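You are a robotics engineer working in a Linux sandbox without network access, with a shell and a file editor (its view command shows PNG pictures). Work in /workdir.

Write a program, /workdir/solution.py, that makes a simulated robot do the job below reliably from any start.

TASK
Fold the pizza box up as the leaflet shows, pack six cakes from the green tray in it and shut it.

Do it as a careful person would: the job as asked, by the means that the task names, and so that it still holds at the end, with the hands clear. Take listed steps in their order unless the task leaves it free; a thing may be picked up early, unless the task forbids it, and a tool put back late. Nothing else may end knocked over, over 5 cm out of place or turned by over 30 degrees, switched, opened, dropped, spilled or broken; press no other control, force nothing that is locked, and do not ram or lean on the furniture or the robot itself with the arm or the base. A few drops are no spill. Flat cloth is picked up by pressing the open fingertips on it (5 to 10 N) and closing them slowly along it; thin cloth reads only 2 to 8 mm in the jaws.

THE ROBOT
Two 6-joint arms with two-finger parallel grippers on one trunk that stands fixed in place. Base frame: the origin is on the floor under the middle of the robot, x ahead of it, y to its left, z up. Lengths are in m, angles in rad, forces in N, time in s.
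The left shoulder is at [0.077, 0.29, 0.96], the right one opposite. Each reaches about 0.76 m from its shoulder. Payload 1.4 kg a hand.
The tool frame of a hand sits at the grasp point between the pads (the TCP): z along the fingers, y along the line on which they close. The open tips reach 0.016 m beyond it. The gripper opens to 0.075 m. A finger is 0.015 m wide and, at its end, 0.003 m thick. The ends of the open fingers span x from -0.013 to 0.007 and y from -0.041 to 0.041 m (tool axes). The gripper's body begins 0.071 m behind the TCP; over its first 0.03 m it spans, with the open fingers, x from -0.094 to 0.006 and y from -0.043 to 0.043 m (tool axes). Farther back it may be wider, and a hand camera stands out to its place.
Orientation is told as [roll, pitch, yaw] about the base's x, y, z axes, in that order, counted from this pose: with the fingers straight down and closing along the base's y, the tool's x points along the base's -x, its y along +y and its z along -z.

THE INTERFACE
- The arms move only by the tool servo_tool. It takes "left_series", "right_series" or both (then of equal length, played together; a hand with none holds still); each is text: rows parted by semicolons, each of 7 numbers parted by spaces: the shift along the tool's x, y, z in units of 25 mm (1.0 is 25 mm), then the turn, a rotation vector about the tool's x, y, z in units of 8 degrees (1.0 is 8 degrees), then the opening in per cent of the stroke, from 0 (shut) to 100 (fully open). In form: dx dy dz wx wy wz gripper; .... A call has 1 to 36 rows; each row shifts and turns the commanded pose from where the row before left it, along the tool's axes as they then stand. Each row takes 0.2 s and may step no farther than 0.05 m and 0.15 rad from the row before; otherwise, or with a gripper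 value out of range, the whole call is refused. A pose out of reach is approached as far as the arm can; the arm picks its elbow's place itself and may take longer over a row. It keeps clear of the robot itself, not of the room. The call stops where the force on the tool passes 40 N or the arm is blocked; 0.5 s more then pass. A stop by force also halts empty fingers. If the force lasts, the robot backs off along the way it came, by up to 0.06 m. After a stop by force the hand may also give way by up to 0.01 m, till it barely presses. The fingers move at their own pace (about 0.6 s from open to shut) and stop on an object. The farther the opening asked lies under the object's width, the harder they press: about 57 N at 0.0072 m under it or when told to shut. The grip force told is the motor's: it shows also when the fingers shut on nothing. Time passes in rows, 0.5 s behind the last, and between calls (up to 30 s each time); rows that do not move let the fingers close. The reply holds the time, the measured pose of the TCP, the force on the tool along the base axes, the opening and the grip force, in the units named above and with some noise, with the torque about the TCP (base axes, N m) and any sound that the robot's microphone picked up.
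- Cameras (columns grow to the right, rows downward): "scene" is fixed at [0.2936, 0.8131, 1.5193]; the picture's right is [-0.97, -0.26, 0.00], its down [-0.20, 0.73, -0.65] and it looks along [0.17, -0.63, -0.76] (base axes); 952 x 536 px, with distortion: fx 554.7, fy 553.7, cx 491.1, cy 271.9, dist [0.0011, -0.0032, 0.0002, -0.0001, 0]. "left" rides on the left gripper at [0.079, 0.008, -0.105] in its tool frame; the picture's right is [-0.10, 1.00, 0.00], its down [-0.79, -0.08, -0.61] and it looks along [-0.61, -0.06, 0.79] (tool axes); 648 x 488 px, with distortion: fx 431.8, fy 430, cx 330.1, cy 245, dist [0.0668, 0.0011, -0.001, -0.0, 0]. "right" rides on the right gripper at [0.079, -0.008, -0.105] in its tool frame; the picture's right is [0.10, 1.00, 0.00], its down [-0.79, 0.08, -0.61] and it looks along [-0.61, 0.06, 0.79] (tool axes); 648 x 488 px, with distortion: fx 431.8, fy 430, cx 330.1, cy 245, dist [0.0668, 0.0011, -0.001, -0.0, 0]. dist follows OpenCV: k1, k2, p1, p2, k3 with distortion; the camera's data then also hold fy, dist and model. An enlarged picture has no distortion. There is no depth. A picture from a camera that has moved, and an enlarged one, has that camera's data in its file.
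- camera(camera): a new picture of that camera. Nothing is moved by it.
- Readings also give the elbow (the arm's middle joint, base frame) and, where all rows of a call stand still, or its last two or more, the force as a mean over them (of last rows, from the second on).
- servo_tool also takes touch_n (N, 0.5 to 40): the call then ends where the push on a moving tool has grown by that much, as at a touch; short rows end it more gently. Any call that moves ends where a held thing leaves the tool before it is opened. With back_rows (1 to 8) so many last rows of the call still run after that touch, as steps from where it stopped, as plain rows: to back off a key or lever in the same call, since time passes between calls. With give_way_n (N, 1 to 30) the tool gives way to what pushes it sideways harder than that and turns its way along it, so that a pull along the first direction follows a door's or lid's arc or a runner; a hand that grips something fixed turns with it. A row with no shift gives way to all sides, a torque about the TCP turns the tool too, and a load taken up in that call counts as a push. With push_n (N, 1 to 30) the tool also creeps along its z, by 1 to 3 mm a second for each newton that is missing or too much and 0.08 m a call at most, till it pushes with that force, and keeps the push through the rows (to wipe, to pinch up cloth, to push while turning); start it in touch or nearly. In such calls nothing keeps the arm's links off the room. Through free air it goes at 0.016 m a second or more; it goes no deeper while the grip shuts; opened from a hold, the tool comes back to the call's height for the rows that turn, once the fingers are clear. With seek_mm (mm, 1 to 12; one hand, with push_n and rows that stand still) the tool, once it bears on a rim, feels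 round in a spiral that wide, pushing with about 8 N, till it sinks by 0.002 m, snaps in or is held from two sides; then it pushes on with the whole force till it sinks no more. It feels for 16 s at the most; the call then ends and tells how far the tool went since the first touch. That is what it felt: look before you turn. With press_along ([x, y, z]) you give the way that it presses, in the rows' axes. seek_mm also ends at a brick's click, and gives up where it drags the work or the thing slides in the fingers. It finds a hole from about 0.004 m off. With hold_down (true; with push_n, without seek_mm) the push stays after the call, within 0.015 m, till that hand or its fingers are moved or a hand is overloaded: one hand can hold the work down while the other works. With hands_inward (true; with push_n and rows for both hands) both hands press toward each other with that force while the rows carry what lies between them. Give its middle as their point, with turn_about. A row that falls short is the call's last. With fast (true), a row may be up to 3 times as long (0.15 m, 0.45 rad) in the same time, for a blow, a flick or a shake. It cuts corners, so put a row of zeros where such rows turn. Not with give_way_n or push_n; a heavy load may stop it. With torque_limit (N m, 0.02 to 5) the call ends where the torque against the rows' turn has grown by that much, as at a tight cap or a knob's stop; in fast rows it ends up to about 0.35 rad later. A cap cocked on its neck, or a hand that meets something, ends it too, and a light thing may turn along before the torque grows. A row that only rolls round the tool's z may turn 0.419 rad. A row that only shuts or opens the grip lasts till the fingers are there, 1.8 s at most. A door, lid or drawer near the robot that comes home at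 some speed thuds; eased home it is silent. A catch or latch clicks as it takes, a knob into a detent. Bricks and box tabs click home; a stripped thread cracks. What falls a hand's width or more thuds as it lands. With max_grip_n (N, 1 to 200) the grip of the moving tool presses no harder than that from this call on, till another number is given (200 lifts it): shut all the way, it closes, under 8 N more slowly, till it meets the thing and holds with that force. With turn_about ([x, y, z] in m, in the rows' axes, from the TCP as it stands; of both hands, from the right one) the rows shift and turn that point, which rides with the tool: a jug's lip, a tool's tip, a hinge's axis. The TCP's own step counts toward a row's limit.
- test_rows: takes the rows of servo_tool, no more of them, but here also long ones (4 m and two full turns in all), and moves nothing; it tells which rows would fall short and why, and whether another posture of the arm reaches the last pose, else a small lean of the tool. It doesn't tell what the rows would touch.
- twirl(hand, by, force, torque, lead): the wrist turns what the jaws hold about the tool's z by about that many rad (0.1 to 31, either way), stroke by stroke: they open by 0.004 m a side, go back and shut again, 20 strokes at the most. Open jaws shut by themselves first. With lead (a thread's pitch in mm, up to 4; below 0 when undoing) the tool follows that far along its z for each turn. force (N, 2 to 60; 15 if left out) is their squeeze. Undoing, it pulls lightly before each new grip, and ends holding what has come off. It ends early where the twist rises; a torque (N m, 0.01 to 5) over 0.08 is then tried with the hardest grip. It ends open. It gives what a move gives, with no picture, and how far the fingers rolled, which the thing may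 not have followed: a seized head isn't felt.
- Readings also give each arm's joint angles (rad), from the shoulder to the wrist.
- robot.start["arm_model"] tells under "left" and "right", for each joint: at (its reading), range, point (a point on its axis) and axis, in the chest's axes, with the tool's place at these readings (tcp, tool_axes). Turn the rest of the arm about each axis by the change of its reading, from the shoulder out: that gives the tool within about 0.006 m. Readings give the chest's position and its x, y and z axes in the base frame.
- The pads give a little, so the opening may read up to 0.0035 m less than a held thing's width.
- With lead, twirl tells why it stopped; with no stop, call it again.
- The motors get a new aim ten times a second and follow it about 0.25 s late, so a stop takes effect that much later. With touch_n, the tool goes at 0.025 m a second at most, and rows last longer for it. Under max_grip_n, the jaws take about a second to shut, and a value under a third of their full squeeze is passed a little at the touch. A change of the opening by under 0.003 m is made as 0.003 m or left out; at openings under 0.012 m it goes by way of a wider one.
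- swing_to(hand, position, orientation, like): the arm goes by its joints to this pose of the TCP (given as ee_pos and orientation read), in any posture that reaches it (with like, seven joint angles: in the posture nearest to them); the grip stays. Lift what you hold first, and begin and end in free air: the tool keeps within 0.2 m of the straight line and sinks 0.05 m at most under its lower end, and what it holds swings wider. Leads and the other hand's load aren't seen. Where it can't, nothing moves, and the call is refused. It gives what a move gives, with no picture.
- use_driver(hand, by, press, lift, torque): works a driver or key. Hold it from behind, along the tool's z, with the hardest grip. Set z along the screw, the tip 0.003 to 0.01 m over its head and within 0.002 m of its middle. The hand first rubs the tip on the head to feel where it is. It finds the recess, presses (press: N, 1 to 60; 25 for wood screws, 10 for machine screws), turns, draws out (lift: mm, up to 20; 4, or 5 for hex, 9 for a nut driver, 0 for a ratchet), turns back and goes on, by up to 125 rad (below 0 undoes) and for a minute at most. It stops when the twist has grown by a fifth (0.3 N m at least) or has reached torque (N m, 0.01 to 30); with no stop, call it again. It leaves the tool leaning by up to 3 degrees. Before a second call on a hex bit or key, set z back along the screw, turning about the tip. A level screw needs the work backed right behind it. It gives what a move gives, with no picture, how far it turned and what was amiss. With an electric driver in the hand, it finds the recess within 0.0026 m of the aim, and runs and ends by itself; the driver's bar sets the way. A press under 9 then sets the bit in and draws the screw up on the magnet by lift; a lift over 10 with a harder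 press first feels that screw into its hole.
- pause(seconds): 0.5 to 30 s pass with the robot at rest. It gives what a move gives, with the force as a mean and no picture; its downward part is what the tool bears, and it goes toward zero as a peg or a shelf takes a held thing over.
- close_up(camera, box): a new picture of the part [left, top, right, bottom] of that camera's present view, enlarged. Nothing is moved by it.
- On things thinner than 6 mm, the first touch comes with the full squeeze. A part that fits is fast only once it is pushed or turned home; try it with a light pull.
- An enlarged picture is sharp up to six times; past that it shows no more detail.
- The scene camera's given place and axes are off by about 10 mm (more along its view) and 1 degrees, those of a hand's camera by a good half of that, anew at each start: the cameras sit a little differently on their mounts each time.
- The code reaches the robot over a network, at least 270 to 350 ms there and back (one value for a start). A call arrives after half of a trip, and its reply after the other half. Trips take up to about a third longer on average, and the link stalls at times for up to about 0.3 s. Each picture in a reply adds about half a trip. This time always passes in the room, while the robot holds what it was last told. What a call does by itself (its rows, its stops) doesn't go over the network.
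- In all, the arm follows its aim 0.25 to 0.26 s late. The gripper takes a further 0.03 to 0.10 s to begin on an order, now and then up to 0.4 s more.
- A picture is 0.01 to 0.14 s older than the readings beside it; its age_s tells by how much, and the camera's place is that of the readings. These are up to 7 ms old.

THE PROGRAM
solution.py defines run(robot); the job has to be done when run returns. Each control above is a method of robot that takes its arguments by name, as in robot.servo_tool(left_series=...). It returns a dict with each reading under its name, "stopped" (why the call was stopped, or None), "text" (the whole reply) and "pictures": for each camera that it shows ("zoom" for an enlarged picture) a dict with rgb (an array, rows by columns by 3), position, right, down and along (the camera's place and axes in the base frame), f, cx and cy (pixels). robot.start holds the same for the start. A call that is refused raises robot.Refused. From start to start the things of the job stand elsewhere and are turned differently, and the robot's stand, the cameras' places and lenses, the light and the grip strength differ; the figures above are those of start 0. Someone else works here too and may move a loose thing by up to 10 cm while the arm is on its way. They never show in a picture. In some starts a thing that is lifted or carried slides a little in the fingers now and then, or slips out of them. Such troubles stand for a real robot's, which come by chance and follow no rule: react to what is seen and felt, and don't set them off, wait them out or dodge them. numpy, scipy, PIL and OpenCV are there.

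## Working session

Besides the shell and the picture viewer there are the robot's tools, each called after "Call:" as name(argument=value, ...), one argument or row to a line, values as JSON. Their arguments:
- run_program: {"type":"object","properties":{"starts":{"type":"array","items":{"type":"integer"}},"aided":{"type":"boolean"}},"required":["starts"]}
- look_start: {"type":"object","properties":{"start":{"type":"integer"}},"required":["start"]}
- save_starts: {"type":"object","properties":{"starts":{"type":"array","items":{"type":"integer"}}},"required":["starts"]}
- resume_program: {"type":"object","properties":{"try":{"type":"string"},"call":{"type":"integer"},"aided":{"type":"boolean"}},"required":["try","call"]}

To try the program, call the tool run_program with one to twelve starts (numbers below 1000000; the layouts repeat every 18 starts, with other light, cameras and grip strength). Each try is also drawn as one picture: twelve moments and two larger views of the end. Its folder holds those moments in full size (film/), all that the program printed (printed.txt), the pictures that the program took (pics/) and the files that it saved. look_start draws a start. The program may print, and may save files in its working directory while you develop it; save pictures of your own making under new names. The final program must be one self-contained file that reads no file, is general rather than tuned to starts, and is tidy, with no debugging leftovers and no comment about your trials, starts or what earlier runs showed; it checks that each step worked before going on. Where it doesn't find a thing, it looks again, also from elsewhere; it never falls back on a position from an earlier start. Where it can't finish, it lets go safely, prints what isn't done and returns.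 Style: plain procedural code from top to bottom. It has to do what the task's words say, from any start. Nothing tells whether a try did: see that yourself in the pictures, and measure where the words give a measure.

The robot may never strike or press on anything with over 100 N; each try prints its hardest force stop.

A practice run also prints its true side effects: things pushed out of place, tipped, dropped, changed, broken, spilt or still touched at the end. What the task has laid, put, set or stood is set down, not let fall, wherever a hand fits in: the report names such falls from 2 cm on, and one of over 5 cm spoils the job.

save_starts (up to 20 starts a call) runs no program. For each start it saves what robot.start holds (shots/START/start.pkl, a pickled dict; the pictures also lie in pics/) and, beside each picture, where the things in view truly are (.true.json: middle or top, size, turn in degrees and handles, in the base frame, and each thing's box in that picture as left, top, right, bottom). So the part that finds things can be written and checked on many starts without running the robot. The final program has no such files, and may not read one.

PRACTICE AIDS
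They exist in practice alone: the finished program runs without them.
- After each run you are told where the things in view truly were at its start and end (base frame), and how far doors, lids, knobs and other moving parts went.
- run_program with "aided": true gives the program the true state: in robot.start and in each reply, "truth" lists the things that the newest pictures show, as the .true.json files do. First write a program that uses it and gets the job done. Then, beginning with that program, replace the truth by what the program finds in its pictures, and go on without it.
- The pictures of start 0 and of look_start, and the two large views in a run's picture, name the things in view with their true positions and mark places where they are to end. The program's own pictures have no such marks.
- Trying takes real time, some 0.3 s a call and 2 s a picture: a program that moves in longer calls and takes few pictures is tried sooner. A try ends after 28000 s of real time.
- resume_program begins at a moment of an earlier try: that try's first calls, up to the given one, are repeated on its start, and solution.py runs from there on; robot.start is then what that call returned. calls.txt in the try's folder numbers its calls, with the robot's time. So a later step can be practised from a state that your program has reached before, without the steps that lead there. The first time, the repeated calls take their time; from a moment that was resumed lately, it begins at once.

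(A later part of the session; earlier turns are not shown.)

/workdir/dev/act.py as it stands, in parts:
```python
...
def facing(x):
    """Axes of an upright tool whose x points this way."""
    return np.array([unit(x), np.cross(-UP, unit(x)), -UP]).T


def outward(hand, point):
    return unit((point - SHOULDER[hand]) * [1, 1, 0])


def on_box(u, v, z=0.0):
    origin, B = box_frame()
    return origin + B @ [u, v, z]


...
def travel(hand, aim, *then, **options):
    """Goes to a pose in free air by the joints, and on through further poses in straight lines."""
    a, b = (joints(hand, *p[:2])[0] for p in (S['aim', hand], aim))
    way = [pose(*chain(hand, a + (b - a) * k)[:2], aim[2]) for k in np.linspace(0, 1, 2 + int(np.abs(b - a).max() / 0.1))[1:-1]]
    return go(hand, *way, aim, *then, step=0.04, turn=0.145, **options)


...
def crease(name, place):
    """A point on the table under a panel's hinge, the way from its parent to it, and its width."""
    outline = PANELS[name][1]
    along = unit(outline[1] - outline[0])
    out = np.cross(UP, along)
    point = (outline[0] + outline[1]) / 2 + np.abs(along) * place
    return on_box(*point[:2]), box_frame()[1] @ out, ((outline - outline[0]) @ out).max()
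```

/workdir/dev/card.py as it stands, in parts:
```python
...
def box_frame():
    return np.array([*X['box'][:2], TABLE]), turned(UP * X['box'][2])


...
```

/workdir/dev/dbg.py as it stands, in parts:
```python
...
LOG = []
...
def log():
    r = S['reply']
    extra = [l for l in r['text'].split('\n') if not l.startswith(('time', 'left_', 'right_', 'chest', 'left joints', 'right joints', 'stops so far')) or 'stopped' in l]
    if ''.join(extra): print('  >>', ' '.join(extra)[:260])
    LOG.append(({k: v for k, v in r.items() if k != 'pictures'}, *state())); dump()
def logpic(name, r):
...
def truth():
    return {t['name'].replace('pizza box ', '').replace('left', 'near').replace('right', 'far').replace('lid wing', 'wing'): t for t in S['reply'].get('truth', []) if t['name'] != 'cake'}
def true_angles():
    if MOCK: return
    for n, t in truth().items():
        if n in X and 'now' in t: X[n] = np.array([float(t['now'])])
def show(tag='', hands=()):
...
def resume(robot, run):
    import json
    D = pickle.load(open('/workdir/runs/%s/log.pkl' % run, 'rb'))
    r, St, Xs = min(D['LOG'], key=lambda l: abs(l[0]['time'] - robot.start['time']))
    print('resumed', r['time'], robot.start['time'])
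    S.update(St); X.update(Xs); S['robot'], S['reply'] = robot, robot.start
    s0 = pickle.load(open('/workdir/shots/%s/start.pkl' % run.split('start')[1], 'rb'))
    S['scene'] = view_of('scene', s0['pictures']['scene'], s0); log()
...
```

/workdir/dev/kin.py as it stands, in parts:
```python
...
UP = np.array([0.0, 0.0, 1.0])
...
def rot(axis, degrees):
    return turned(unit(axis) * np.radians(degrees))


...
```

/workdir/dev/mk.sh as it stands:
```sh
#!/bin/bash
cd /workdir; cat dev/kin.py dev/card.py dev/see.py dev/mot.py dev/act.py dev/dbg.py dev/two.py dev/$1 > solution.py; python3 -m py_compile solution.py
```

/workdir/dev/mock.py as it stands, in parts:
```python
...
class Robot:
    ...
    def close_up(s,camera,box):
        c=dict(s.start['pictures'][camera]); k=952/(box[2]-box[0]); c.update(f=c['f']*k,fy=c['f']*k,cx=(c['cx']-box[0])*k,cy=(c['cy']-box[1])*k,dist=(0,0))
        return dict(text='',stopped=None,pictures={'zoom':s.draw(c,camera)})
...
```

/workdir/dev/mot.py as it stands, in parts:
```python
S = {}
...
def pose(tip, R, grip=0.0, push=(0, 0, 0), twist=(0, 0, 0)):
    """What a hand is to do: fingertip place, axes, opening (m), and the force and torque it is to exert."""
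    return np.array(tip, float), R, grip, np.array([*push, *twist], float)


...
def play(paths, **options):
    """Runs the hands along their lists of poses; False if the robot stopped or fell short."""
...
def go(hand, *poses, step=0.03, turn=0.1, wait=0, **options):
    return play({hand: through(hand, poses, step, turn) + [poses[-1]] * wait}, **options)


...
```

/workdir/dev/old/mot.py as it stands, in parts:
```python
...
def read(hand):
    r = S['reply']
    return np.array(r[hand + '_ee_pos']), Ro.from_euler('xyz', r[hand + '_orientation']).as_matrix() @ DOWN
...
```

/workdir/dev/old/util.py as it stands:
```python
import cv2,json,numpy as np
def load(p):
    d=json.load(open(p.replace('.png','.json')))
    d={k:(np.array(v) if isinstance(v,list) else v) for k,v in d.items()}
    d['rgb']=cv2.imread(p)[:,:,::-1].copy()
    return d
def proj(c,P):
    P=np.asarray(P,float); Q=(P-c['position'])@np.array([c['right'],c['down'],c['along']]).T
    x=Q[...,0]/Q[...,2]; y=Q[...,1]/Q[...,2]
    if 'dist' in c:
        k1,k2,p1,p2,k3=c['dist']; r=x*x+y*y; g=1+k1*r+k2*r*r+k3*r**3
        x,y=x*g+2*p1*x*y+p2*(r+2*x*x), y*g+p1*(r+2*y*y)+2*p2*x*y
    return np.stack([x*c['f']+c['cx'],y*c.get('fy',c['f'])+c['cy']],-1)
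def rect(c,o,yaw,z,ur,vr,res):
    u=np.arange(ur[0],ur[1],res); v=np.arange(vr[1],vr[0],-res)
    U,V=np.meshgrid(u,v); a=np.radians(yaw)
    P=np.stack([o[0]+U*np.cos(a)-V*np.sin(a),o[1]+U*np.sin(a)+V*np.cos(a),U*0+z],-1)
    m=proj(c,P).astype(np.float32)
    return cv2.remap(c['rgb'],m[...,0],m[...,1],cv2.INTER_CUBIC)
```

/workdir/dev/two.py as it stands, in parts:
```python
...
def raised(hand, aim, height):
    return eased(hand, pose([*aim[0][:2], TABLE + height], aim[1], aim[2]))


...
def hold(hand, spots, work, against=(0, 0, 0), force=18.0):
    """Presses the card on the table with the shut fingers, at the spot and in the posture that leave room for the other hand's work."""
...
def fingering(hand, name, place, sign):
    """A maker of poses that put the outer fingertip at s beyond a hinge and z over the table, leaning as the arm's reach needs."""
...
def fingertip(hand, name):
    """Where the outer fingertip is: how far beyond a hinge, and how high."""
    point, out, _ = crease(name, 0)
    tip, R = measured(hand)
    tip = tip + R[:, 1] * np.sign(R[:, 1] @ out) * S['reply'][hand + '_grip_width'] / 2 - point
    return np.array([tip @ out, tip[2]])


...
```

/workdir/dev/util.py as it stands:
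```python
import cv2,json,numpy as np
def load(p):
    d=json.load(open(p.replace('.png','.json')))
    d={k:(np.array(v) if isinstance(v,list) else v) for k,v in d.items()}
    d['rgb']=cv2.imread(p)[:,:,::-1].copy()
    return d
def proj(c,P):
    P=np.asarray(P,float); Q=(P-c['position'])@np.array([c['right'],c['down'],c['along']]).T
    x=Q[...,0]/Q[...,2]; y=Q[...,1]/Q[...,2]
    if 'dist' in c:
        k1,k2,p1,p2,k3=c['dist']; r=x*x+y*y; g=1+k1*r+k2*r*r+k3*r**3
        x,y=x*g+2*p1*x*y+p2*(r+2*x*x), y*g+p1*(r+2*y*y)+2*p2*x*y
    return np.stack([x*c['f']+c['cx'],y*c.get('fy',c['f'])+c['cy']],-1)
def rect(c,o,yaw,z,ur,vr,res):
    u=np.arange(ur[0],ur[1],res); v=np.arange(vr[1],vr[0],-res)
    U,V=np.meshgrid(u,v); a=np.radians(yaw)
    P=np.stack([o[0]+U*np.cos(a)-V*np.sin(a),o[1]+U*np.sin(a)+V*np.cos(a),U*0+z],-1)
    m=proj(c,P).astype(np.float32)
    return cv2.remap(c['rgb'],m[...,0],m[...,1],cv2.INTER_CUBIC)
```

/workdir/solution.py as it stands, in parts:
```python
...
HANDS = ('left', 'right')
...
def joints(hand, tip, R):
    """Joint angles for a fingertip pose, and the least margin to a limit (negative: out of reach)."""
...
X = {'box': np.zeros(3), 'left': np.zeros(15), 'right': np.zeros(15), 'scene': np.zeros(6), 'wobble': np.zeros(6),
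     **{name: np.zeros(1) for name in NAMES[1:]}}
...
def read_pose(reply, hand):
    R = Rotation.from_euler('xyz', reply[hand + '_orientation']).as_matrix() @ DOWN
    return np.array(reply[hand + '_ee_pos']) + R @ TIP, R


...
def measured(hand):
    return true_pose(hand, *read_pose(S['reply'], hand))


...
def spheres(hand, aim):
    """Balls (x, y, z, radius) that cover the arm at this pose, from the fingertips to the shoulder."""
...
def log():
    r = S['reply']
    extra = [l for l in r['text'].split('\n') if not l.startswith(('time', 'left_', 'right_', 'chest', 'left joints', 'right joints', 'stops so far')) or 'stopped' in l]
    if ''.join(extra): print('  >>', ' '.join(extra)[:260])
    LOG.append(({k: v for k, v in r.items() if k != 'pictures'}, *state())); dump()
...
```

Call:
resume_program(
  try="024_start3",
  call=47,
  aided=true,
)

```text
start 3: the program ran to its end; ended at 216 s after 29 calls; force stops 0; side effects: none; picture: runs/029_start3/film.png
truly, at the start (base frame, m): pizza box middle [0.435, 0.186, 0.741], turned 6.0 degrees; cake middle [0.452, -0.251, 0.758], turned -1.0 degrees; pizza box inside top [0.435, 0.188, 0.743], turned 6.0 degrees; cake middle [0.454, -0.173, 0.758], turned -1.0 degrees; cake middle [0.376, -0.093, 0.758], turned -1.0 degrees; cake middle [0.374, -0.171, 0.758], turned -1.0 degrees; cake middle [0.372, -0.249, 0.758], turned -1.0 degrees; cake middle [0.456, -0.095, 0.758], turned -1.0 degrees; green tray middle [0.414, -0.172, 0.747], turned -1.0 degrees; pizza box left front ear middle [0.32, 0.066, 0.741], turned to -0.0 degrees (shut 90.0, open 0.0); pizza box left side middle [0.308, 0.173, 0.741], turned to 0.0 degrees (shut 90.0, open 0.0); pizza box front wall middle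 [0.446, 0.08, 0.741], turned to -0.0 degrees (shut 90.0, open 0.0); pizza box wall top middle [0.449, 0.051, 0.741], turned to -0.0 degrees (shut 90.0, open 0.0); pizza box left back ear middle [0.297, 0.279, 0.741], turned to 0.0 degrees (shut 90.0, open 0.0); pizza box inner wall middle [0.452, 0.023, 0.741], turned to -0.0 degrees (shut 90.0, open 0.0); pizza box back wall middle [0.424, 0.293, 0.741], turned to -0.0 degrees (shut 90.0, open 0.0)
truly, at the end (base frame, m): pizza box middle [0.416, 0.234, 0.741], turned 7.0 degrees; cake middle [0.452, -0.251, 0.758], turned -1.0 degrees; pizza box inside top [0.416, 0.236, 0.743], turned 7.0 degrees; cake middle [0.454, -0.173, 0.758], turned -1.0 degrees; cake middle [0.376, -0.093, 0.758], turned -1.0 degrees; cake middle [0.374, -0.171, 0.758], turned -1.0 degrees; cake middle [0.372, -0.249, 0.758], turned -1.0 degrees; cake middle [0.456, -0.095, 0.758], turned -1.0 degrees; green tray middle [0.414, -0.172, 0.747], turned -1.0 degrees; pizza box left lid wing middle [0.273, 0.43, 0.742], turned to 0.1 degrees (shut 90.0, open 0.0); pizza box lid flap middle [0.376, 0.538, 0.741], turned to 0.0 degrees (shut 90.0, open 0.0); pizza box left front ear middle [0.304, 0.111, 0.742], turned to 0.2 degrees (shut 90.0, open 0.0); pizza box inner wall middle [0.438, 0.071, 0.742], turned to -0.0 degrees (shut 90.0, open 0.0); pizza box lid middle [0.389, 0.442, 0.741], turned to -0.0 degrees (shut 90.0, open 0.0); pizza box wall top middle [0.434, 0.099, 0.742], turned to -0.0 degrees (shut 90.0, open 0.0); pizza box left back ear middle [0.276, 0.324, 0.742], turned to 0.3 degrees (shut 90.0, open 0.0)
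truly, parts that move: pizza box left front ear turns from 90 (shut) to 0 (open) degrees: -0 at the start, -0 to 0.2 on the way, 0.2 at the end; pizza box left side turns from 90 (shut) to 0 (open) degrees: 0 at the start, 0 to 0.4 on the way, 0.1 at the end; pizza box front wall turns from 90 (shut) to 0 (open) degrees: -0 at the start, -0 to 0.1 on the way, 0.1 at the end; pizza box wall top turns from 90 (shut) to 0 (open) degrees: -0 at the start, -0 to -0 on the way, -0 at the end; pizza box left back ear turns from 90 (shut) to 0 (open) degrees: 0 at the start, 0 to 0.3 on the way, 0.3 at the end; pizza box inner wall turns from 90 (shut) to 0 (open) degrees: -0 at the start, -0 to -0 on the way, -0 at the end; pizza box back wall turns from 90 (shut) to 0 (open) degrees: -0 at the start, -0 to 0.1 on the way, 0 at the end; pizza box left lid wing turns from 90 (shut) to 0 (open) degrees: 0.1 at the start, 0.1 to 0.1 on the way, 0.1 at the end
resumed 128.9 129.3
  >> taken
hold left [75.  0.  3.] [-0.04  0.83  1.56  0.75  0.   -1.64] apart 48 margin 0.48
edge [-6. 10.] [45.  5.] F[12.  5.] t=147 box [0.416, 0.234] 7.0/0 
carried [-42.  43.] [ 7. 35.] F[2. 0.] t=150 box [0.417, 0.233] 7.0/0 
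reached 155 [-67.  31.] [-37.  27.] F[2. 0.] t=154 box [0.417, 0.233] 7.0/0 
rest [-24.  44.] [20. 40.] F[-2. -1.] t=156 box [0.417, 0.233] 7.0/0 
look [411.5 229.1   6.5] 0.98 t=169 box [0.417, 0.233] 7.0/0 
hold right [-50. -40.   3.] [ 1.02  1.13  1.01  0.75 -0.26  1.76] apart 49 margin 0.24
edge [-1.  4.] [49. -1.] F[12.  1.] t=189 box [0.417, 0.233] 7.0/0 
carried [-54.  27.] [-6. 14.] F[ 4. -2.] t=192 box [0.416, 0.234] 7.0/0 FS=1
reached 166 [-76.  22.] [-47.  16.] F[ 3. -0.] t=196 box [0.416, 0.234] 7.0/0 FS=1
rest [-24.  45.] [21. 40.] F[-2.  0.] t=198 box [0.416, 0.234] 7.0/0 FS=1
look [412.3 230.2   6.9] 0.97 t=212 box [0.416, 0.234] 7.0/0 FS=1
```

```bash
cd /workdir; cat > dev/e12.py <<'EOF'


def trial(hand, name, place, sign, force, lean, side, dz=0.003, rows=1, pic=False, top=10):
    point, out, width = crease(name, place)
    T = rot(np.cross(UP, out), lean); R = T @ rot(out, side) @ facing(sign * np.cross(out, UP)); gap = 0.05
    at = lambda s, z, push=0, press=0: pose(point + out * s + UP * z - T @ out * gap / 2, R, gap, -out * push - UP * press)
    A = lambda: truth().get(name, {}).get('now', 0)
    travel(hand, at(width + 0.012, 0.025))
    go(hand, at(width + 0.005, 0.012), at(width + 0.005, 0), at(width + 0.005, 0, 0, 4), step=0.006, wait=1)
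    t0 = fingertip(hand, name)
    go(hand, at(width - 0.003, 0, 3, 3), at(width - 0.003, 0, force, 2), step=0.004, wait=2)
    t1 = fingertip(hand, name); out_ = ['z0 %.1f s %.1f z %.1f A%.1f:' % (t0[1] * 1000, *(t1 * 1000), A())]
    if pic:
        r = {**S['reply'], **S['robot'].close_up(camera=hand, box=[160, 200, 488, 446])}
    z = 0
    for k in range(12):
        play({hand: [at(width - 0.003, z + dz * (i + 1), force, 2) for i in range(rows)]}); z += dz * rows
        t = (fingertip(hand, name) - t1) * 1000
        out_.append('%.1f/%.1f' % (t[1], A()))
        if t[0] < -10: out_.append('OFF'); break
        if A() > top: break
    print('N', force, 'L', lean, side, dz, rows, '|', ' '.join(out_))
    go(hand, at(width - 0.003 + t[0] / 1000 * (t[0] < -10), z, 0, 0), at(width + 0.012, 0.025), step=0.01)


def run(robot):
    resume(robot, '024_start3'); true_angles()
    hold('left', [(0.075, 0)], [S['aim', 'right']], box_frame()[1] @ [-4.5, 0, 0])
    point, out, _ = crease('near side', -0.02)
    travel('right', pose(point + out * 0.045 + UP * 0.06, rot(out, -24) @ facing(-np.cross(out, UP)), 0.05))
    t = lambda *a, **k: trial('right', 'near side', -0.02, -1, *a, **k)
    t(9, 6, -20, pic=True); t(6, 6, -20); t(9, 6, -20, 0.014); t(9, 3, -20); t(9, 12, -20);  t(9, 6, -20, 0.002, 6); t(12, 6, -20); t(9, 6, -12); t(9, 0, -20); show('end')
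EOF
sh dev/mk.sh e12.py && python3 dev/mock.py 3 46 | grep -v '^N' | sort | uniq -c
```

```text
      1 - end
      1 CLOSE -12 at 5/6
      1 CLOSE -15 at 0/1
      1 CLOSE -19 at 5/6
      1 CLOSE -22 at 0/1
      1 CLOSE -27 at 5/6
      1 CLOSE -33 at 0/1
      1 CLOSE -36 at 0/16
      1 CLOSE -36 at 5/6
      1 CLOSE -4 at 5/6
      1 CLOSE -42 at 0/1
      1 CLOSE -46 at 0/1
      1 CLOSE -46 at 0/19
      1 CLOSE -5 at 0/1
      1 CLOSE 15 at 5/6
      1 CLOSE 17 at 0/1
      1 CLOSE 17 at 15/18
      1 CLOSE 26 at 5/6
      1 CLOSE 29 at 0/1
      1 CLOSE 5 at 0/1
      1 CLOSE 5 at 5/6
      1 REACH right 0.0 0 1 [ 1.15  1.13  0.31  1.35  0.09 -0.54]
      1 REACH right 0.0 0 19 [ 1.15  1.13  0.31  1.35  0.09 -0.54]
      1 REACH right 0.01 0 1 [ 1.17  1.27  0.55  1.09  0.01 -0.52]
      1 REACH right 0.01 0 1 [ 1.17  1.27  0.56  1.08  0.01 -0.52]
      1 REACH right 0.01 0 1 [ 1.17  1.27  0.57  1.07  0.01 -0.52]
      1 REACH right 0.01 0 6 [ 1.17  1.27  0.55  1.09  0.01 -0.52]
      1 REACH right 0.02 0 1 [ 1.17  1.27  0.58  1.06  0.01 -0.52]
      1 REACH right 0.02 0 1 [ 1.17  1.27  0.59  1.05  0.01 -0.52]
      1 hold left [75.  0.  3.] [-0.25  0.83  1.56  0.75  0.    1.64] apart 279 margin 0.36
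      1 mock: time 355 calls 147 pics 1
      1 resumed 128.9 128.9
```

```bash
cd /workdir; python3 - <<'EOF'
s=open('dev/e12.py').read()
s=s.replace("if A() > top: break","if A() > top or z > 0.04: break").replace("[S['aim', 'right']]","[fingering('right', 'near side', -0.02, -1)(0.03, z) for z in (0, 0.04)]").replace("t(9, 6, -12); ","").replace("t(9, 0, -20)","t(9, 1, -22)").replace(", -20",", -22")
open('dev/e12.py','w').write(s)
EOF
sh dev/mk.sh e12.py && python3 dev/mock.py 3 46 | grep -v '^N' | sort | uniq -c
```

```text
      1 - end
      1 hold left [75.  0.  3.] [-0.18  1.    1.23  0.91  0.    0.32] apart 50 margin 0.48
      1 mock: time 299 calls 114 pics 1
      1 resumed 128.9 128.9
```

Call:
resume_program(
  try="024_start3",
  call=47,
  aided=true,
)

```text
start 3: the program ran to its end; ended at 261 s after 115 calls; force stops 0; side effects: cake box is still touched; picture: runs/030_start3/film.png
truly, at the start (base frame, m): pizza box middle [0.435, 0.186, 0.741], turned 6.0 degrees; cake middle [0.452, -0.251, 0.758], turned -1.0 degrees; pizza box inside top [0.435, 0.188, 0.743], turned 6.0 degrees; cake middle [0.454, -0.173, 0.758], turned -1.0 degrees; cake middle [0.376, -0.093, 0.758], turned -1.0 degrees; cake middle [0.374, -0.171, 0.758], turned -1.0 degrees; cake middle [0.372, -0.249, 0.758], turned -1.0 degrees; cake middle [0.456, -0.095, 0.758], turned -1.0 degrees; green tray middle [0.414, -0.172, 0.747], turned -1.0 degrees; pizza box left front ear middle [0.32, 0.066, 0.741], turned to -0.0 degrees (shut 90.0, open 0.0); pizza box left side middle [0.308, 0.173, 0.741], turned to 0.0 degrees (shut 90.0, open 0.0); pizza box front wall middle [0.446, 0.08, 0.741], turned to -0.0 degrees (shut 90.0, open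 0.0); pizza box wall top middle [0.449, 0.051, 0.741], turned to -0.0 degrees (shut 90.0, open 0.0); pizza box left back ear middle [0.297, 0.279, 0.741], turned to 0.0 degrees (shut 90.0, open 0.0); pizza box inner wall middle [0.452, 0.023, 0.741], turned to -0.0 degrees (shut 90.0, open 0.0); pizza box back wall middle [0.424, 0.293, 0.741], turned to -0.0 degrees (shut 90.0, open 0.0)
truly, at the end (base frame, m): pizza box middle [0.414, 0.234, 0.741], turned 7.0 degrees; pizza box inside top [0.414, 0.236, 0.743], turned 7.0 degrees; cake middle [0.456, -0.095, 0.758], turned -1.0 degrees; pizza box right side middle [0.541, 0.249, 0.742], turned to 0.3 degrees (shut 90.0, open 0.0); pizza box left front ear middle [0.301, 0.113, 0.742], turned to 0.1 degrees (shut 90.0, open 0.0); pizza box right front ear middle [0.553, 0.142, 0.742], turned to 0.1 degrees (shut 90.0, open 0.0); pizza box right back ear middle [0.528, 0.355, 0.742], turned to 0.3 degrees (shut 90.0, open 0.0); pizza box front wall middle [0.427, 0.127, 0.742], turned to 0.0 degrees (shut 90.0, open 0.0); pizza box back wall middle [0.402, 0.341, 0.741], turned to 0.1 degrees (shut 90.0, open 0.0); pizza box wall top middle [0.43, 0.099, 0.742], turned to -0.0 degrees (shut 90.0, open 0.0); pizza box inner wall middle [0.433, 0.071, 0.742], turned to -0.0 degrees (shut 90.0, open 0.0); pizza box left side middle [0.288, 0.219, 0.742], turned to 0.3 degrees (shut 90.0, open 0.0); pizza box right lid wing middle [0.506, 0.459, 0.742], turned to 0.0 degrees (shut 90.0, open 0.0); pizza box lid middle [0.39, 0.442, 0.742], turned to -0.0 degrees (shut 90.0, open 0.0); pizza box left back ear middle [0.276, 0.325, 0.742], turned to 0.3 degrees (shut 90.0, open 0.0); pizza box leaflet middle [0.732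, 0.211, 0.873], turned -91.0 degrees
truly, parts that move: pizza box left front ear turns from 90 (shut) to 0 (open) degrees: -0 at the start, -0 to 0.2 on the way, 0.1 at the end; pizza box left side turns from 90 (shut) to 0 (open) degrees: 0 at the start, 0 to 0.4 on the way, 0.3 at the end; pizza box front wall turns from 90 (shut) to 0 (open) degrees: -0 at the start, -0 to 0.1 on the way, 0 at the end; pizza box wall top turns from 90 (shut) to 0 (open) degrees: -0 at the start, -0 to -0 on the way, -0 at the end; pizza box left back ear turns from 90 (shut) to 0 (open) degrees: 0 at the start, 0 to 0.3 on the way, 0.3 at the end; pizza box inner wall turns from 90 (shut) to 0 (open) degrees: -0 at the start, -0 to -0 on the way, -0 at the end; pizza box back wall turns from 90 (shut) to 0 (open) degrees: -0 at the start, -0 to 0.1 on the way, 0.1 at the end; pizza box left lid wing turns from 90 (shut) to 0 (open) degrees: 0.1 at the start, 0.1 to 0.1 on the way, 0.1 at the end
and 0.052 rad)
  >> right hand out of reach, approached as far as the arm can: row 1 (row 1: the arm would meet the other arm; short by 0.042 m and 0.105 rad)
  >> right hand out of reach, approached as far as the arm can: row 1 (row 1: the arm would meet the other arm; short by 0.011 m and 0.035 rad)
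  >> right hand out of reach, approached as far as the arm can: row 1 (row 1: the arm would meet the other arm; short by 0.009 m and 0.017 rad)
  >> right hand out of reach, approached as far as the arm can: row 1 (row 1: the arm would meet the other arm; short by 0.047 m and 0.14 rad)
  >> right hand out of reach, approached as far as the arm can: row 1 (row 1: the arm would meet the other arm; short by 0.049 m and 0.14 rad)
  >> right hand out of reach, approached as far as the arm can: row 1 (row 1: the arm would meet the other arm; short by 0.049 m and 0.14 rad)
  >> right hand out of reach, approached as far as the arm can: row 1 (row 1: the arm would meet the other arm; short by 0.048 m and 0.14 rad)
  >> right hand out of reach, approached as far as the arm can: row 1 (row 1: the arm would meet the other arm; short by 0.049 m and 0.14 rad)
  >> right hand out of reach, approached as far as the arm can: row 1 (row 1: the arm would meet the other arm; short by 0.049 m and 0.14 rad)
  >> right hand out of reach, approached as far as the arm can: row 1 (row 1: the arm would meet the other arm; short by 0.049 m and 0.14 rad)
  >> right hand out of reach, approached as far as the arm can: row 1 (row 1: the arm would meet the other arm; short by 0.047 m and 0.14 rad)
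  >> right hand out of reach, approached as far as the arm can: row 1 (row 1: the arm would meet the other arm; short by 0.05 m and 0.14 rad)
  >> right hand out of reach, approached as far as the arm can: row 1 (row 1: the arm would meet the other arm; short by 0.046 m and 0.14 rad)
  >> right hand out of reach, approached as far as the arm can: row 1 (row 1: the arm would meet the other arm; short by 0.046 m and 0.14 rad)
  >> right hand out of reach, approached as far as the arm can: row 1 (row 1: the arm would meet the other arm; short by 0.046 m and 0.14 rad)
N 9 L 1 -22 0.003 1 | z0 76.4 s 24.5 z 76.4 A0.3: -0.1/0.3 -0.1/0.3 -0.2/0.3 -0.2/0.3 -0.2/0.3 -0.3/0.3 -0.3/0.3 -0.4/0.3 -0.4/0.3 -0.5/0.3 -0.5/0.3 -0.5/0.3
  >> right hand out of reach, approached as far as the arm can: row 1 (row 1: the arm would meet the other arm; short by 0.014 m and 0.035 rad)
end t=261 box [0.414, 0.234] 7.0/0
```

```bash
cd /workdir; head -c 1500 runs/030_start3/printed.txt; python3 - <<'EOF'
import pickle,numpy as np
exec(open('solution.py').read())
D=pickle.load(open('runs/030_start3/log.pkl','rb'))
for r,St,Xs in D['LOG'][1:8]:
    S.update(St); X.update(Xs)
    b={h:spheres(h,(*read_pose(r,h),r[h+'_grip_width'])) for h in HANDS}
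    c={h:spheres(h,(*St['sent',h],r[h+'_grip_width'])) for h in HANDS}
    def w(a,b):
        d=np.linalg.norm(a[:, None, :3] - b[:, :3], axis=2) - a[:, None, 3] - b[:, 3]; return round(d.min()*1000),np.unravel_index(d.argmin(),d.shape)
    print(r['time'],'meas',w(b['left'],b['right']),'cmd',w(c['left'],c['right']),'Lcmd-Rmeas',w(c['left'],b['right']), np.round((St['sent','left'][0]-read_pose(r,'left')[0])*1000))
EOF
```

```text
resumed 128.9 129.3
  >> taken
hold left [75.  0.  3.] [-0.18  1.    1.23  0.91  0.    0.32] apart 50 margin 0.48
  >> right hand out of reach, approached as far as the arm can: row 14 (row 14: the arm would meet the other arm; short by 0.01 m and 0.035 rad)
  >> right hand out of reach, approached as far as the arm can: row 1 (row 1: the arm would meet the other arm; short by 0.024 m and 0.07 rad)
  >> right hand out of reach, approached as far as the arm can: row 1 (row 1: the arm would meet the other arm; short by 0.01 m and 0.017 rad)
  >> right hand out of reach, approached as far as the arm can: row 1 (row 1: the arm would meet the other arm; short by 0.009 m and 0.017 rad)
  >> right hand out of reach, approached as far as the arm can: row 1 (row 1: the arm would meet the other arm; short by 0.046 m and 0.14 rad)
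  >> right hand out of reach, approached as far as the arm can: row 1 (row 1: the arm would meet the other arm; short by 0.043 m and 0.14 rad)
  >> right hand out of reach, approached as far as the arm can: row 1 (row 1: the arm would meet the other arm; short by 0.043 m and 0.14 rad)
  >> right hand out of reach, approached as far as the arm can: row 1 (row 1: the arm would meet the other arm; short by 0.043 m and 0.14 rad)
  >> right hand out of reach, approached as far as the arm can: row 1 (row 1: the arm would meet the other arm; short by 0.041 m and 0.14 rad)
  >> right hand out of reach, approached as far as the arm can: row 1 (row 1: the arm would meet132.2 meas (305, (np.int64(26), np.int64(13))) cmd (308, (np.int64(26), np.int64(13))) Lcmd-Rmeas (306, (np.int64(26), np.int64(13))) [-4.  4. -7.]
135.3 meas (303, (np.int64(26), np.int64(13))) cmd (300, (np.int64(27), np.int64(13))) Lcmd-Rmeas (299, (np.int64(27), np.int64(13))) [-61.   2. -51.]
139.0 meas (55, (np.int64(27), np.int64(22))) cmd (9, (np.int64(29), np.int64(22))) Lcmd-Rmeas (51, (np.int64(28), np.int64(22))) [-61.   2. -51.]
140.1 meas (55, (np.int64(27), np.int64(22))) cmd (27, (np.int64(31), np.int64(22))) Lcmd-Rmeas (51, (np.int64(28), np.int64(22))) [-61.   2. -51.]
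141.2 meas (54, (np.int64(27), np.int64(22))) cmd (49, (np.int64(20), np.int64(12))) Lcmd-Rmeas (50, (np.int64(28), np.int64(22))) [-61.   2. -51.]
142.3 meas (54, (np.int64(27), np.int64(22))) cmd (27, (np.int64(20), np.int64(12))) Lcmd-Rmeas (50, (np.int64(28), np.int64(22))) [-61.   2. -51.]
143.9 meas (54, (np.int64(27), np.int64(22))) cmd (24, (np.int64(28), np.int64(22))) Lcmd-Rmeas (50, (np.int64(28), np.int64(22))) [-61.   2. -51.]
```

View /workdir/runs/030_start3/film.png

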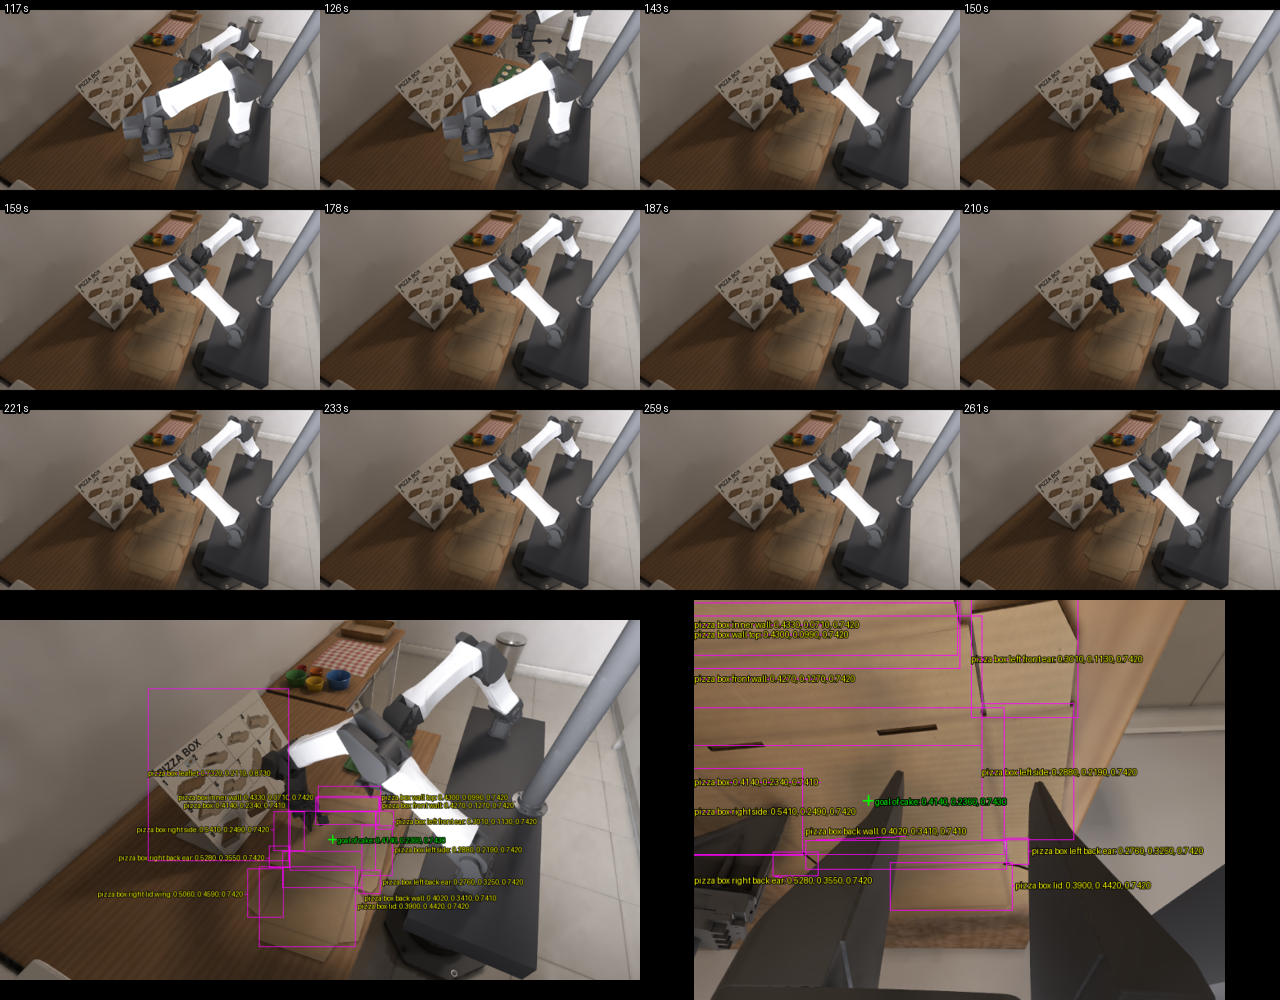

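```bash
cd /workdir; python3 - <<'EOF'
s=open('dev/e12.py').read()
a=s.index("    hold('left'"); b=s.index("    point, out, _ = crease('near side', -0.02)\n    travel")
s=s[:a]+'''    point = on_box(0.055, 0.005, 0.003); aim = pose(point, rot(UP, 80) @ facing(-outward('left', point)))
    travel('left', raised('left', aim, 0.1), raised('left', aim, 0.018)); go('left', aim, pose(*aim[:3], -UP * 12), pose(*aim[:3], box_frame()[1] @ [-4, 0, -17]), step=0.006)
'''+s[b:]
s=s.replace(", -22",", -24")
open('dev/e12.py','w').write(s)
s=open('dev/dbg.py').read()
s=s.replace("    LOG.append(","    if 'out of reach' in r['text']:\n        S['short'] = S.get('short', 0) + 1\n        if S['short'] > 3: raise SystemError('too many short rows')\n    LOG.append(")
open('dev/dbg.py','w').write(s)
EOF
sh dev/mk.sh e12.py && python3 dev/mock.py 3 46 | grep -v '^N' | sort | uniq -c
```

```text
      1 - end
      1 mock: time 300 calls 114 pics 1
      1 resumed 128.9 128.9
```

Call:
resume_program(
  try="024_start3",
  call=47,
  aided=true,
)

```text
start 3: the program ran to its end; ended at 295 s after 108 calls; force stops 0; side effects: cake box is still touched; picture: runs/031_start3/film.png
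truly, at the start (base frame, m): pizza box middle [0.435, 0.186, 0.741], turned 6.0 degrees; cake middle [0.452, -0.251, 0.758], turned -1.0 degrees; pizza box inside top [0.435, 0.188, 0.743], turned 6.0 degrees; cake middle [0.454, -0.173, 0.758], turned -1.0 degrees; cake middle [0.376, -0.093, 0.758], turned -1.0 degrees; cake middle [0.374, -0.171, 0.758], turned -1.0 degrees; cake middle [0.372, -0.249, 0.758], turned -1.0 degrees; cake middle [0.456, -0.095, 0.758], turned -1.0 degrees; green tray middle [0.414, -0.172, 0.747], turned -1.0 degrees; pizza box left front ear middle [0.32, 0.066, 0.741], turned to -0.0 degrees (shut 90.0, open 0.0); pizza box left side middle [0.308, 0.173, 0.741], turned to 0.0 degrees (shut 90.0, open 0.0); pizza box front wall middle [0.446, 0.08, 0.741], turned to -0.0 degrees (shut 90.0, open 0.0); pizza box wall top middle [0.449, 0.051, 0.741], turned to -0.0 degrees (shut 90.0, open 0.0); pizza box left back ear middle [0.297, 0.279, 0.741], turned to 0.0 degrees (shut 90.0, open 0.0); pizza box inner wall middle [0.452, 0.023, 0.741], turned to -0.0 degrees (shut 90.0, open 0.0); pizza box back wall middle [0.424, 0.293, 0.741], turned to -0.0 degrees (shut 90.0, open 0.0)
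truly, at the end (base frame, m): pizza box middle [0.422, 0.23, 0.741], turned 10.0 degrees; pizza box inside top [0.421, 0.232, 0.743], turned 10.0 degrees; cake middle [0.456, -0.095, 0.758], turned -1.0 degrees; pizza box left side middle [0.296, 0.209, 0.742], turned to 1.1 degrees (shut 90.0, open 0.0); pizza box right side middle [0.547, 0.252, 0.742], turned to 0.3 degrees (shut 90.0, open 0.0); pizza box left front ear middle [0.315, 0.103, 0.742], turned to 0.1 degrees (shut 90.0, open 0.0); pizza box back wall middle [0.404, 0.336, 0.741], turned to 0.1 degrees (shut 90.0, open 0.0); pizza box front wall middle [0.44, 0.125, 0.742], turned to 0.3 degrees (shut 90.0, open 0.0); pizza box right back ear middle [0.529, 0.357, 0.742], turned to 0.2 degrees (shut 90.0, open 0.0); pizza box left back ear middle [0.278, 0.314, 0.742], turned to 0.3 degrees (shut 90.0, open 0.0); pizza box right front ear middle [0.565, 0.146, 0.742], turned to 0.2 degrees (shut 90.0, open 0.0); pizza box wall top middle [0.445, 0.096, 0.742], turned to -0.0 degrees (shut 90.0, open 0.0); pizza box inner wall middle [0.45, 0.068, 0.742], turned to -0.0 degrees (shut 90.0, open 0.0); pizza box lid middle [0.386, 0.437, 0.742], turned to -0.0 degrees (shut 90.0, open 0.0); pizza box right lid wing middle [0.501, 0.46, 0.742], turned to 0.0 degrees (shut 90.0, open 0.0); pizza box left lid wing middle [0.271, 0.42, 0.742], turned to 0.1 degrees (shut 90.0, open 0.0)
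truly, parts that move: pizza box left front ear turns from 90 (shut) to 0 (open) degrees: -0 at the start, -0 to 0.2 on the way, 0.1 at the end; pizza box left side turns from 90 (shut) to 0 (open) degrees: 0 at the start, 0 to 12 on the way, 1.1 at the end; pizza box front wall turns from 90 (shut) to 0 (open) degrees: -0 at the start, -0 to 0.3 on the way, 0.3 at the end; pizza box wall top turns from 90 (shut) to 0 (open) degrees: -0 at the start, -0 to -0 on the way, -0 at the end; pizza box left back ear turns from 90 (shut) to 0 (open) degrees: 0 at the start, 0 to 0.3 on the way, 0.3 at the end; pizza box inner wall turns from 90 (shut) to 0 (open) degrees: -0 at the start, -0 to -0 on the way, -0 at the end; pizza box back wall turns from 90 (shut) to 0 (open) degrees: -0 at the start, -0 to 0.1 on the way, 0.1 at the end; pizza box left lid wing turns from 90 (shut) to 0 (open) degrees: 0.1 at the start, 0.1 to 0.1 on the way, 0.1 at the end
resumed 128.9 129.3
  >> taken
N 9 L 6 -24 0.003 1 | z0 3.8 s 44.9 z 4.3 A0.3: 0.5/0.4 1.4/0.9 1.6/1.0 1.7/1.0 2.1/1.1 2.4/1.2 3.1/2.2 4.7/3.9 6.1/5.3 8.0/7.6 9.4/9.1 12.3/12.0
N 6 L 6 -24 0.003 1 | z0 3.9 s 46.0 z 4.0 A-0.0: 1.2/0.0 1.2/0.1 2.3/1.5 3.9/2.8 4.0/2.8 4.3/3.1 4.5/3.2 5.5/4.2 7.8/6.6 16.3/0.3 OFF
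N 9 L 6 -24 0.014 1 | z0 3.7 s 44.6 z 4.2 A0.2: 1.7/1.1 7.0/6.0 36.6/0.0 OFF
N 9 L 3 -24 0.003 1 | z0 3.0 s 44.2 z 3.8 A-0.0: 0.7/0.0 1.1/0.0 1.5/0.1 1.4/0.1 2.1/0.3 2.0/0.4 3.3/2.1 5.1/4.1 7.0/6.0 8.4/7.4 10.5/9.7 11.8/11.1
N 9 L 12 -24 0.003 1 | z0 4.4 s 44.0 z 4.9 A-0.0: 0.7/0.0 2.4/1.2 2.4/1.5 3.1/2.1 4.2/3.2 4.7/3.4 4.8/3.6 5.6/4.4 6.9/6.1 9.4/8.5 10.5/9.6 33.3/0.0 OFF
N 9 L 6 -24 0.002 6 | z0 3.6 s 43.4 z 4.6 A-0.0: 3.2/2.4 5.5/4.5 12.0/11.1
N 12 L 6 -24 0.003 1 | z0 3.5 s 41.8 z 4.3 A0.0: 0.4/0.1 0.7/0.1 0.9/0.1 1.2/0.2 1.5/0.2 1.7/0.3 2.4/0.9 4.0/2.8 5.6/4.4 7.6/6.4 9.6/9.0 10.6/9.9
N 9 L 1 -24 0.003 1 | z0 4.1 s 39.9 z 3.9 A0.0: 0.5/0.0 1.5/0.2 1.9/0.2 1.7/0.3 2.0/0.4 2.3/0.5 4.5/2.0 13.7/1.1 OFF
end t=295 box [0.422, 0.23] 10.0/0 NS=1
```

```bash
cd /workdir; python3 - <<'EOF'
import pickle,numpy as np
exec(open('solution.py').read())
D=pickle.load(open('runs/031_start3/log.pkl','rb'))
for i,(r,St,Xs) in enumerate(D['LOG'][3:36]):
    S.update(St); X.update(Xs); S['reply']=r
    o,B=box_frame(); p,R=measured('right'); a=S['aim','right']
    q=joints('right',*read_pose(r,'right'))[0]; qc=joints('right',*St['sent','right'])[0]
    print(i, np.round(B.T@(p-o)*1000,1), 'aim',np.round(B.T@(a[0]-o)*1000), 'F',np.round(B.T@r['right_wrist_force'],1), 'dq',np.round((qc-q)*1000), truth().get('near side',{}).get('now'), np.round(B.T@r['left_wrist_force']))
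EOF
```

```text
0 [-144.7  -21.8   61.5] aim [-147.  -20.   60.] F [-0.6  0.5  1. ] dq [  8.  20. -18. -10.   7.  -3.] 0.4 [ 4. -0. 19.]
1 [-140.8  -22.9   23.1] aim [-140.  -20.   28.] F [-1.3 -2.1  1.3] dq [  5.  15. -11.   4. -10.  -4.] 0.4 [ 3.  0. 17.]
2 [-133.1  -19.9    6.4] aim [-133.  -20.    3.] F [-0.8 -1.   7.1] dq [-3. 53. 12. 18. -1. -3.] 0.4 [ 4. -0. 18.]
3 [-121.   -23.8    7.1] aim [-125.  -20.    3.] F [-7.7  0.4  2.5] dq [ -49.   24.  -26. -109. -128.  -44.] 0.3 [ 4. -1. 16.]
4 [-120.8  -23.8    7.6] aim [-125.  -20.    6.] F [-7.8 -0.2  0.3] dq [ -49.    2.  -27. -103. -128.  -45.] 0.4 [ 5.  0. 18.]
5 [-120.6  -23.9    8.5] aim [-125.  -20.    9.] F [-8.8  0.8  0.1] dq [ -48.  -11.  -27.  -98. -128.  -45.] 0.9 [ 5.  0. 18.]
6 [-120.6  -24.     8.7] aim [-125.  -20.   12.] F [-7.8  1.  -0.5] dq [ -48.  -15.  -30.  -91. -128.  -45.] 1.0 [ 4. -1. 17.]
7 [-120.6  -24.     8.8] aim [-125.  -20.   15.] F [-7.8  0.8 -0.3] dq [ -48.  -20.  -32.  -84. -128.  -45.] 1.0 [ 4. -0. 17.]
8 [-120.7  -23.9    9.2] aim [-125.  -20.   18.] F [-6.7  1.9 -1.5] dq [ -48.  -25.  -33.  -77. -128.  -45.] 1.1 [ 5. -0. 17.]
9 [-120.5  -24.     9.5] aim [-125.  -20.   21.] F [-6.8  2.5 -2. ] dq [ -48.  -29.  -35.  -70. -128.  -45.] 1.2 [ 4. -0. 17.]
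10 [-120.1  -24.2   10.2] aim [-125.  -20.   24.] F [-7.2  0.9 -1.8] dq [ -47.  -33.  -37.  -65. -128.  -44.] 2.2 [ 4. -0. 18.]
11 [-120.1  -24.3   11.8] aim [-125.  -20.   27.] F [-8.2  1.  -2.9] dq [ -47.  -35.  -39.  -61. -128.  -44.] 3.9 [ 4. -1. 18.]
12 [-120.2  -24.2   13.2] aim [-125.  -20.   30.] F [-6.8  0.6 -2.6] dq [ -47.  -37.  -41.  -56. -128.  -44.] 5.3 [ 5.  0. 18.]
13 [-119.8  -24.3   15.1] aim [-125.  -20.   33.] F [-6.9  0.6 -2.4] dq [ -46.  -39.  -41.  -54. -129.  -43.] 7.6 [ 4. -1. 16.]
14 [-119.5  -24.5   16.5] aim [-125.  -20.   36.] F [-6.8 -0.4 -3.3] dq [ -46.  -43.  -39.  -53. -127.  -44.] 9.1 [ 4. -1. 17.]
15 [-119.1  -24.8   19.4] aim [-125.  -20.   39.] F [-6.9  1.7 -3.2] dq [ -45.  -41.  -44.  -48. -127.  -42.] 12.0 [ 4. -1. 17.]
16 [-140.2  -23.8   21.5] aim [-140.  -20.   28.] F [ 1.6  3.4 -0.5] dq [  5. -21.   4. -10.  -6.  11.] 0.0 [ 4. -0. 18.]
17 [-140.3  -23.9   21.4] aim [-140.  -20.   28.] F [1.7 2.4 0.2] dq [  5. -20.   3. -10.  -7.  12.] 0.0 [ 4. -0. 17.]
18 [-132.5  -19.2    6.6] aim [-133.  -20.    3.] F [0.5 0.8 7.3] dq [-4. 51. 16. 18.  3. -4.] 0.0 [ 2. -0. 17.]
19 [-122.2  -21.4    6.8] aim [-125.  -20.    3.] F [-7.4 -3.4  3.4] dq [-36.  29. -23. -58. -78. -30.] -0.0 [ 4.  0. 16.]
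20 [-122.1  -21.4    8. ] aim [-125.  -20.    6.] F [-3.2  2.8 -0.2] dq [-36.   7. -21. -56. -80. -29.] 0.0 [ 3. -0. 17.]
21 [-121.9  -21.7    8. ] aim [-125.  -20.    9.] F [-6.1 -1.8 -1.4] dq [-35.  -6. -24. -49. -81. -29.] 0.1 [ 4.  0. 18.]
22 [-121.9  -21.4    9.1] aim [-125.  -20.   12.] F [-6.2 -1.6 -1.2] dq [-35. -13. -17. -51. -80. -30.] 1.5 [ 4. -1. 18.]
23 [-121.7  -21.5   10.7] aim [-125.  -20.   15.] F [-5.9 -1.4 -2.3] dq [-35. -19. -12. -53. -80. -29.] 2.8 [ 3. -0. 17.]
24 [-121.6  -21.6   10.8] aim [-125.  -20.   18.] F [-4.9  0.3 -1.7] dq [-35. -23. -14. -45. -80. -29.] 2.8 [ 4.  0. 18.]
25 [-121.6  -21.6   11.1] aim [-125.  -20.   21.] F [-4.1  1.1 -1.4] dq [-35. -28. -17. -38. -80. -29.] 3.1 [ 4.  0. 17.]
26 [-121.6  -21.7   11.3] aim [-125.  -20.   24.] F [-5.7  0.8 -2.1] dq [-35. -33. -19. -31. -80. -29.] 3.2 [ 3.  0. 17.]
27 [-121.4  -21.8   12.3] aim [-125.  -20.   27.] F [-4.6  1.1 -3.2] dq [-34. -36. -21. -26. -81. -29.] 4.2 [ 3.  0. 18.]
28 [-121.4  -22.    14.6] aim [-125.  -20.   30.] F [-3.5  1.5 -3. ] dq [-34. -36. -24. -23. -81. -28.] 6.6 [ 4.  0. 18.]
29 [-93.4 -34.3  24.4] aim [-125.  -20.   33.] F [-0.1 -0.5 -1. ] dq [  1. -31. -11. -22. -24. -16.] 0.3 [ 2.  1. 20.]
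30 [-141.6  -23.    21.8] aim [-140.  -20.   28.] F [ 2.4  4.  -1.3] dq [  5. -20.   4. -10. -14.   6.] 0.3 [ 4. -1. 18.]
31 [-141.8  -23.1   21.7] aim [-140.  -20.   28.] F [ 2.   1.7 -0.4] dq [  5. -22.   8. -15. -15.   7.] 0.3 [ 3.  0. 18.]
32 [-132.8  -18.8    6.3] aim [-133.  -20.    3.] F [0.4 0.1 7.2] dq [-3. 52. 13. 22. -5. -2.] 0.3 [ 4. -1. 16.]
```

```bash
cd /workdir; cat dev/lay.py; python3 dev/lay.py; cat dev/ov.py
```

```text
import sys; sys.path.insert(0,'dev')
from util import *
I=[]
for i in range(18):
    c=load(f'shots/{i}/pics/000_scene.png')
    im=rect(c,[0,0],0,0.741,(0.0,0.9),(-0.5,0.75),0.003)[:,:,::-1].copy()
    g=np.clip(110/np.median(im[im>0]),0.8,3); im=np.clip(im*g,0,255).astype(np.uint8)
    P=lambda x,y:(int(x/0.003),int((0.75-y)/0.003))
    for s in (1,-1):
        cv2.circle(im,P(0.06,0.3*s),3,(0,0,255),-1); cv2.circle(im,P(0.06,0.3*s),180,(0,0,255),1)
    cv2.putText(im,str(i),(5,25),0,.8,(0,255,255),2)
    I.append(im)
cv2.imwrite('/tmp/a.png',np.vstack([np.hstack(I[k:k+6]) for k in range(0,18,6)]))
"""offline helpers: pictures of a run with the logged state"""
import sys,pickle,glob,json
exec(open('/workdir/solution.py').read())
def pictures(run):
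    run=sorted(glob.glob('/workdir/runs/%s*'%run))[-1]; D=pickle.load(open(run+'/log.pkl','rb'))
    F=[f for f in sorted(glob.glob(run+'/pics/*.png'),key=lambda f:int(f.split('/')[-1].split('_')[0])) if not f.split('/')[-1].startswith('000')]
    F=F[-len(D['PICS']):]; out=[]
    for f,(name,r,St,Xs) in zip(F,D['PICS']):
        c={k:np.array(v) if isinstance(v,list) else v for k,v in json.load(open(f.replace('.png','.json'))).items()}; c['rgb']=cv2.imread(f)[:,:,::-1].copy()
        out.append((name,dict(r,pictures={name:c}),St,Xs,f))
    return out
def overlay(view,label='',W=500,fit=True):
    im=np.ascontiguousarray(view['rgb'][:,:,::-1]).copy(); im=np.clip(im*np.clip(130/np.median(im),0.8,2.5),0,255).astype(np.uint8); im[view['open']==0]=im[view['open']==0]*0.75
    _,_,px,n=visible_rim(view)
    s=edge_strength(view,px[None],n[None])[0]
    for p,k in zip(px,s):
        if abs(p).max()<3000: cv2.circle(im,(int(p[0]*8),int(p[1]*8)),12,(0,255,0) if k>0.28 else (0,0,255),-1,cv2.LINE_AA,3)
    im=cv2.resize(im,(W,W*im.shape[0]//im.shape[1]),interpolation=cv2.INTER_AREA); cv2.putText(im,label,(5,18),0,.55,(255,255,0),2); return im
def sheet(I,cols=3):
    H=max(i.shape[0] for i in I); I=[cv2.copyMakeBorder(i,0,H-i.shape[0],0,0,0) for i in I]
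    while len(I)%cols: I.append(I[0]*0)
    cv2.imwrite('/tmp/a.png',np.vstack([np.hstack(I[k:k+cols]) for k in range(0,len(I),cols)]))
```

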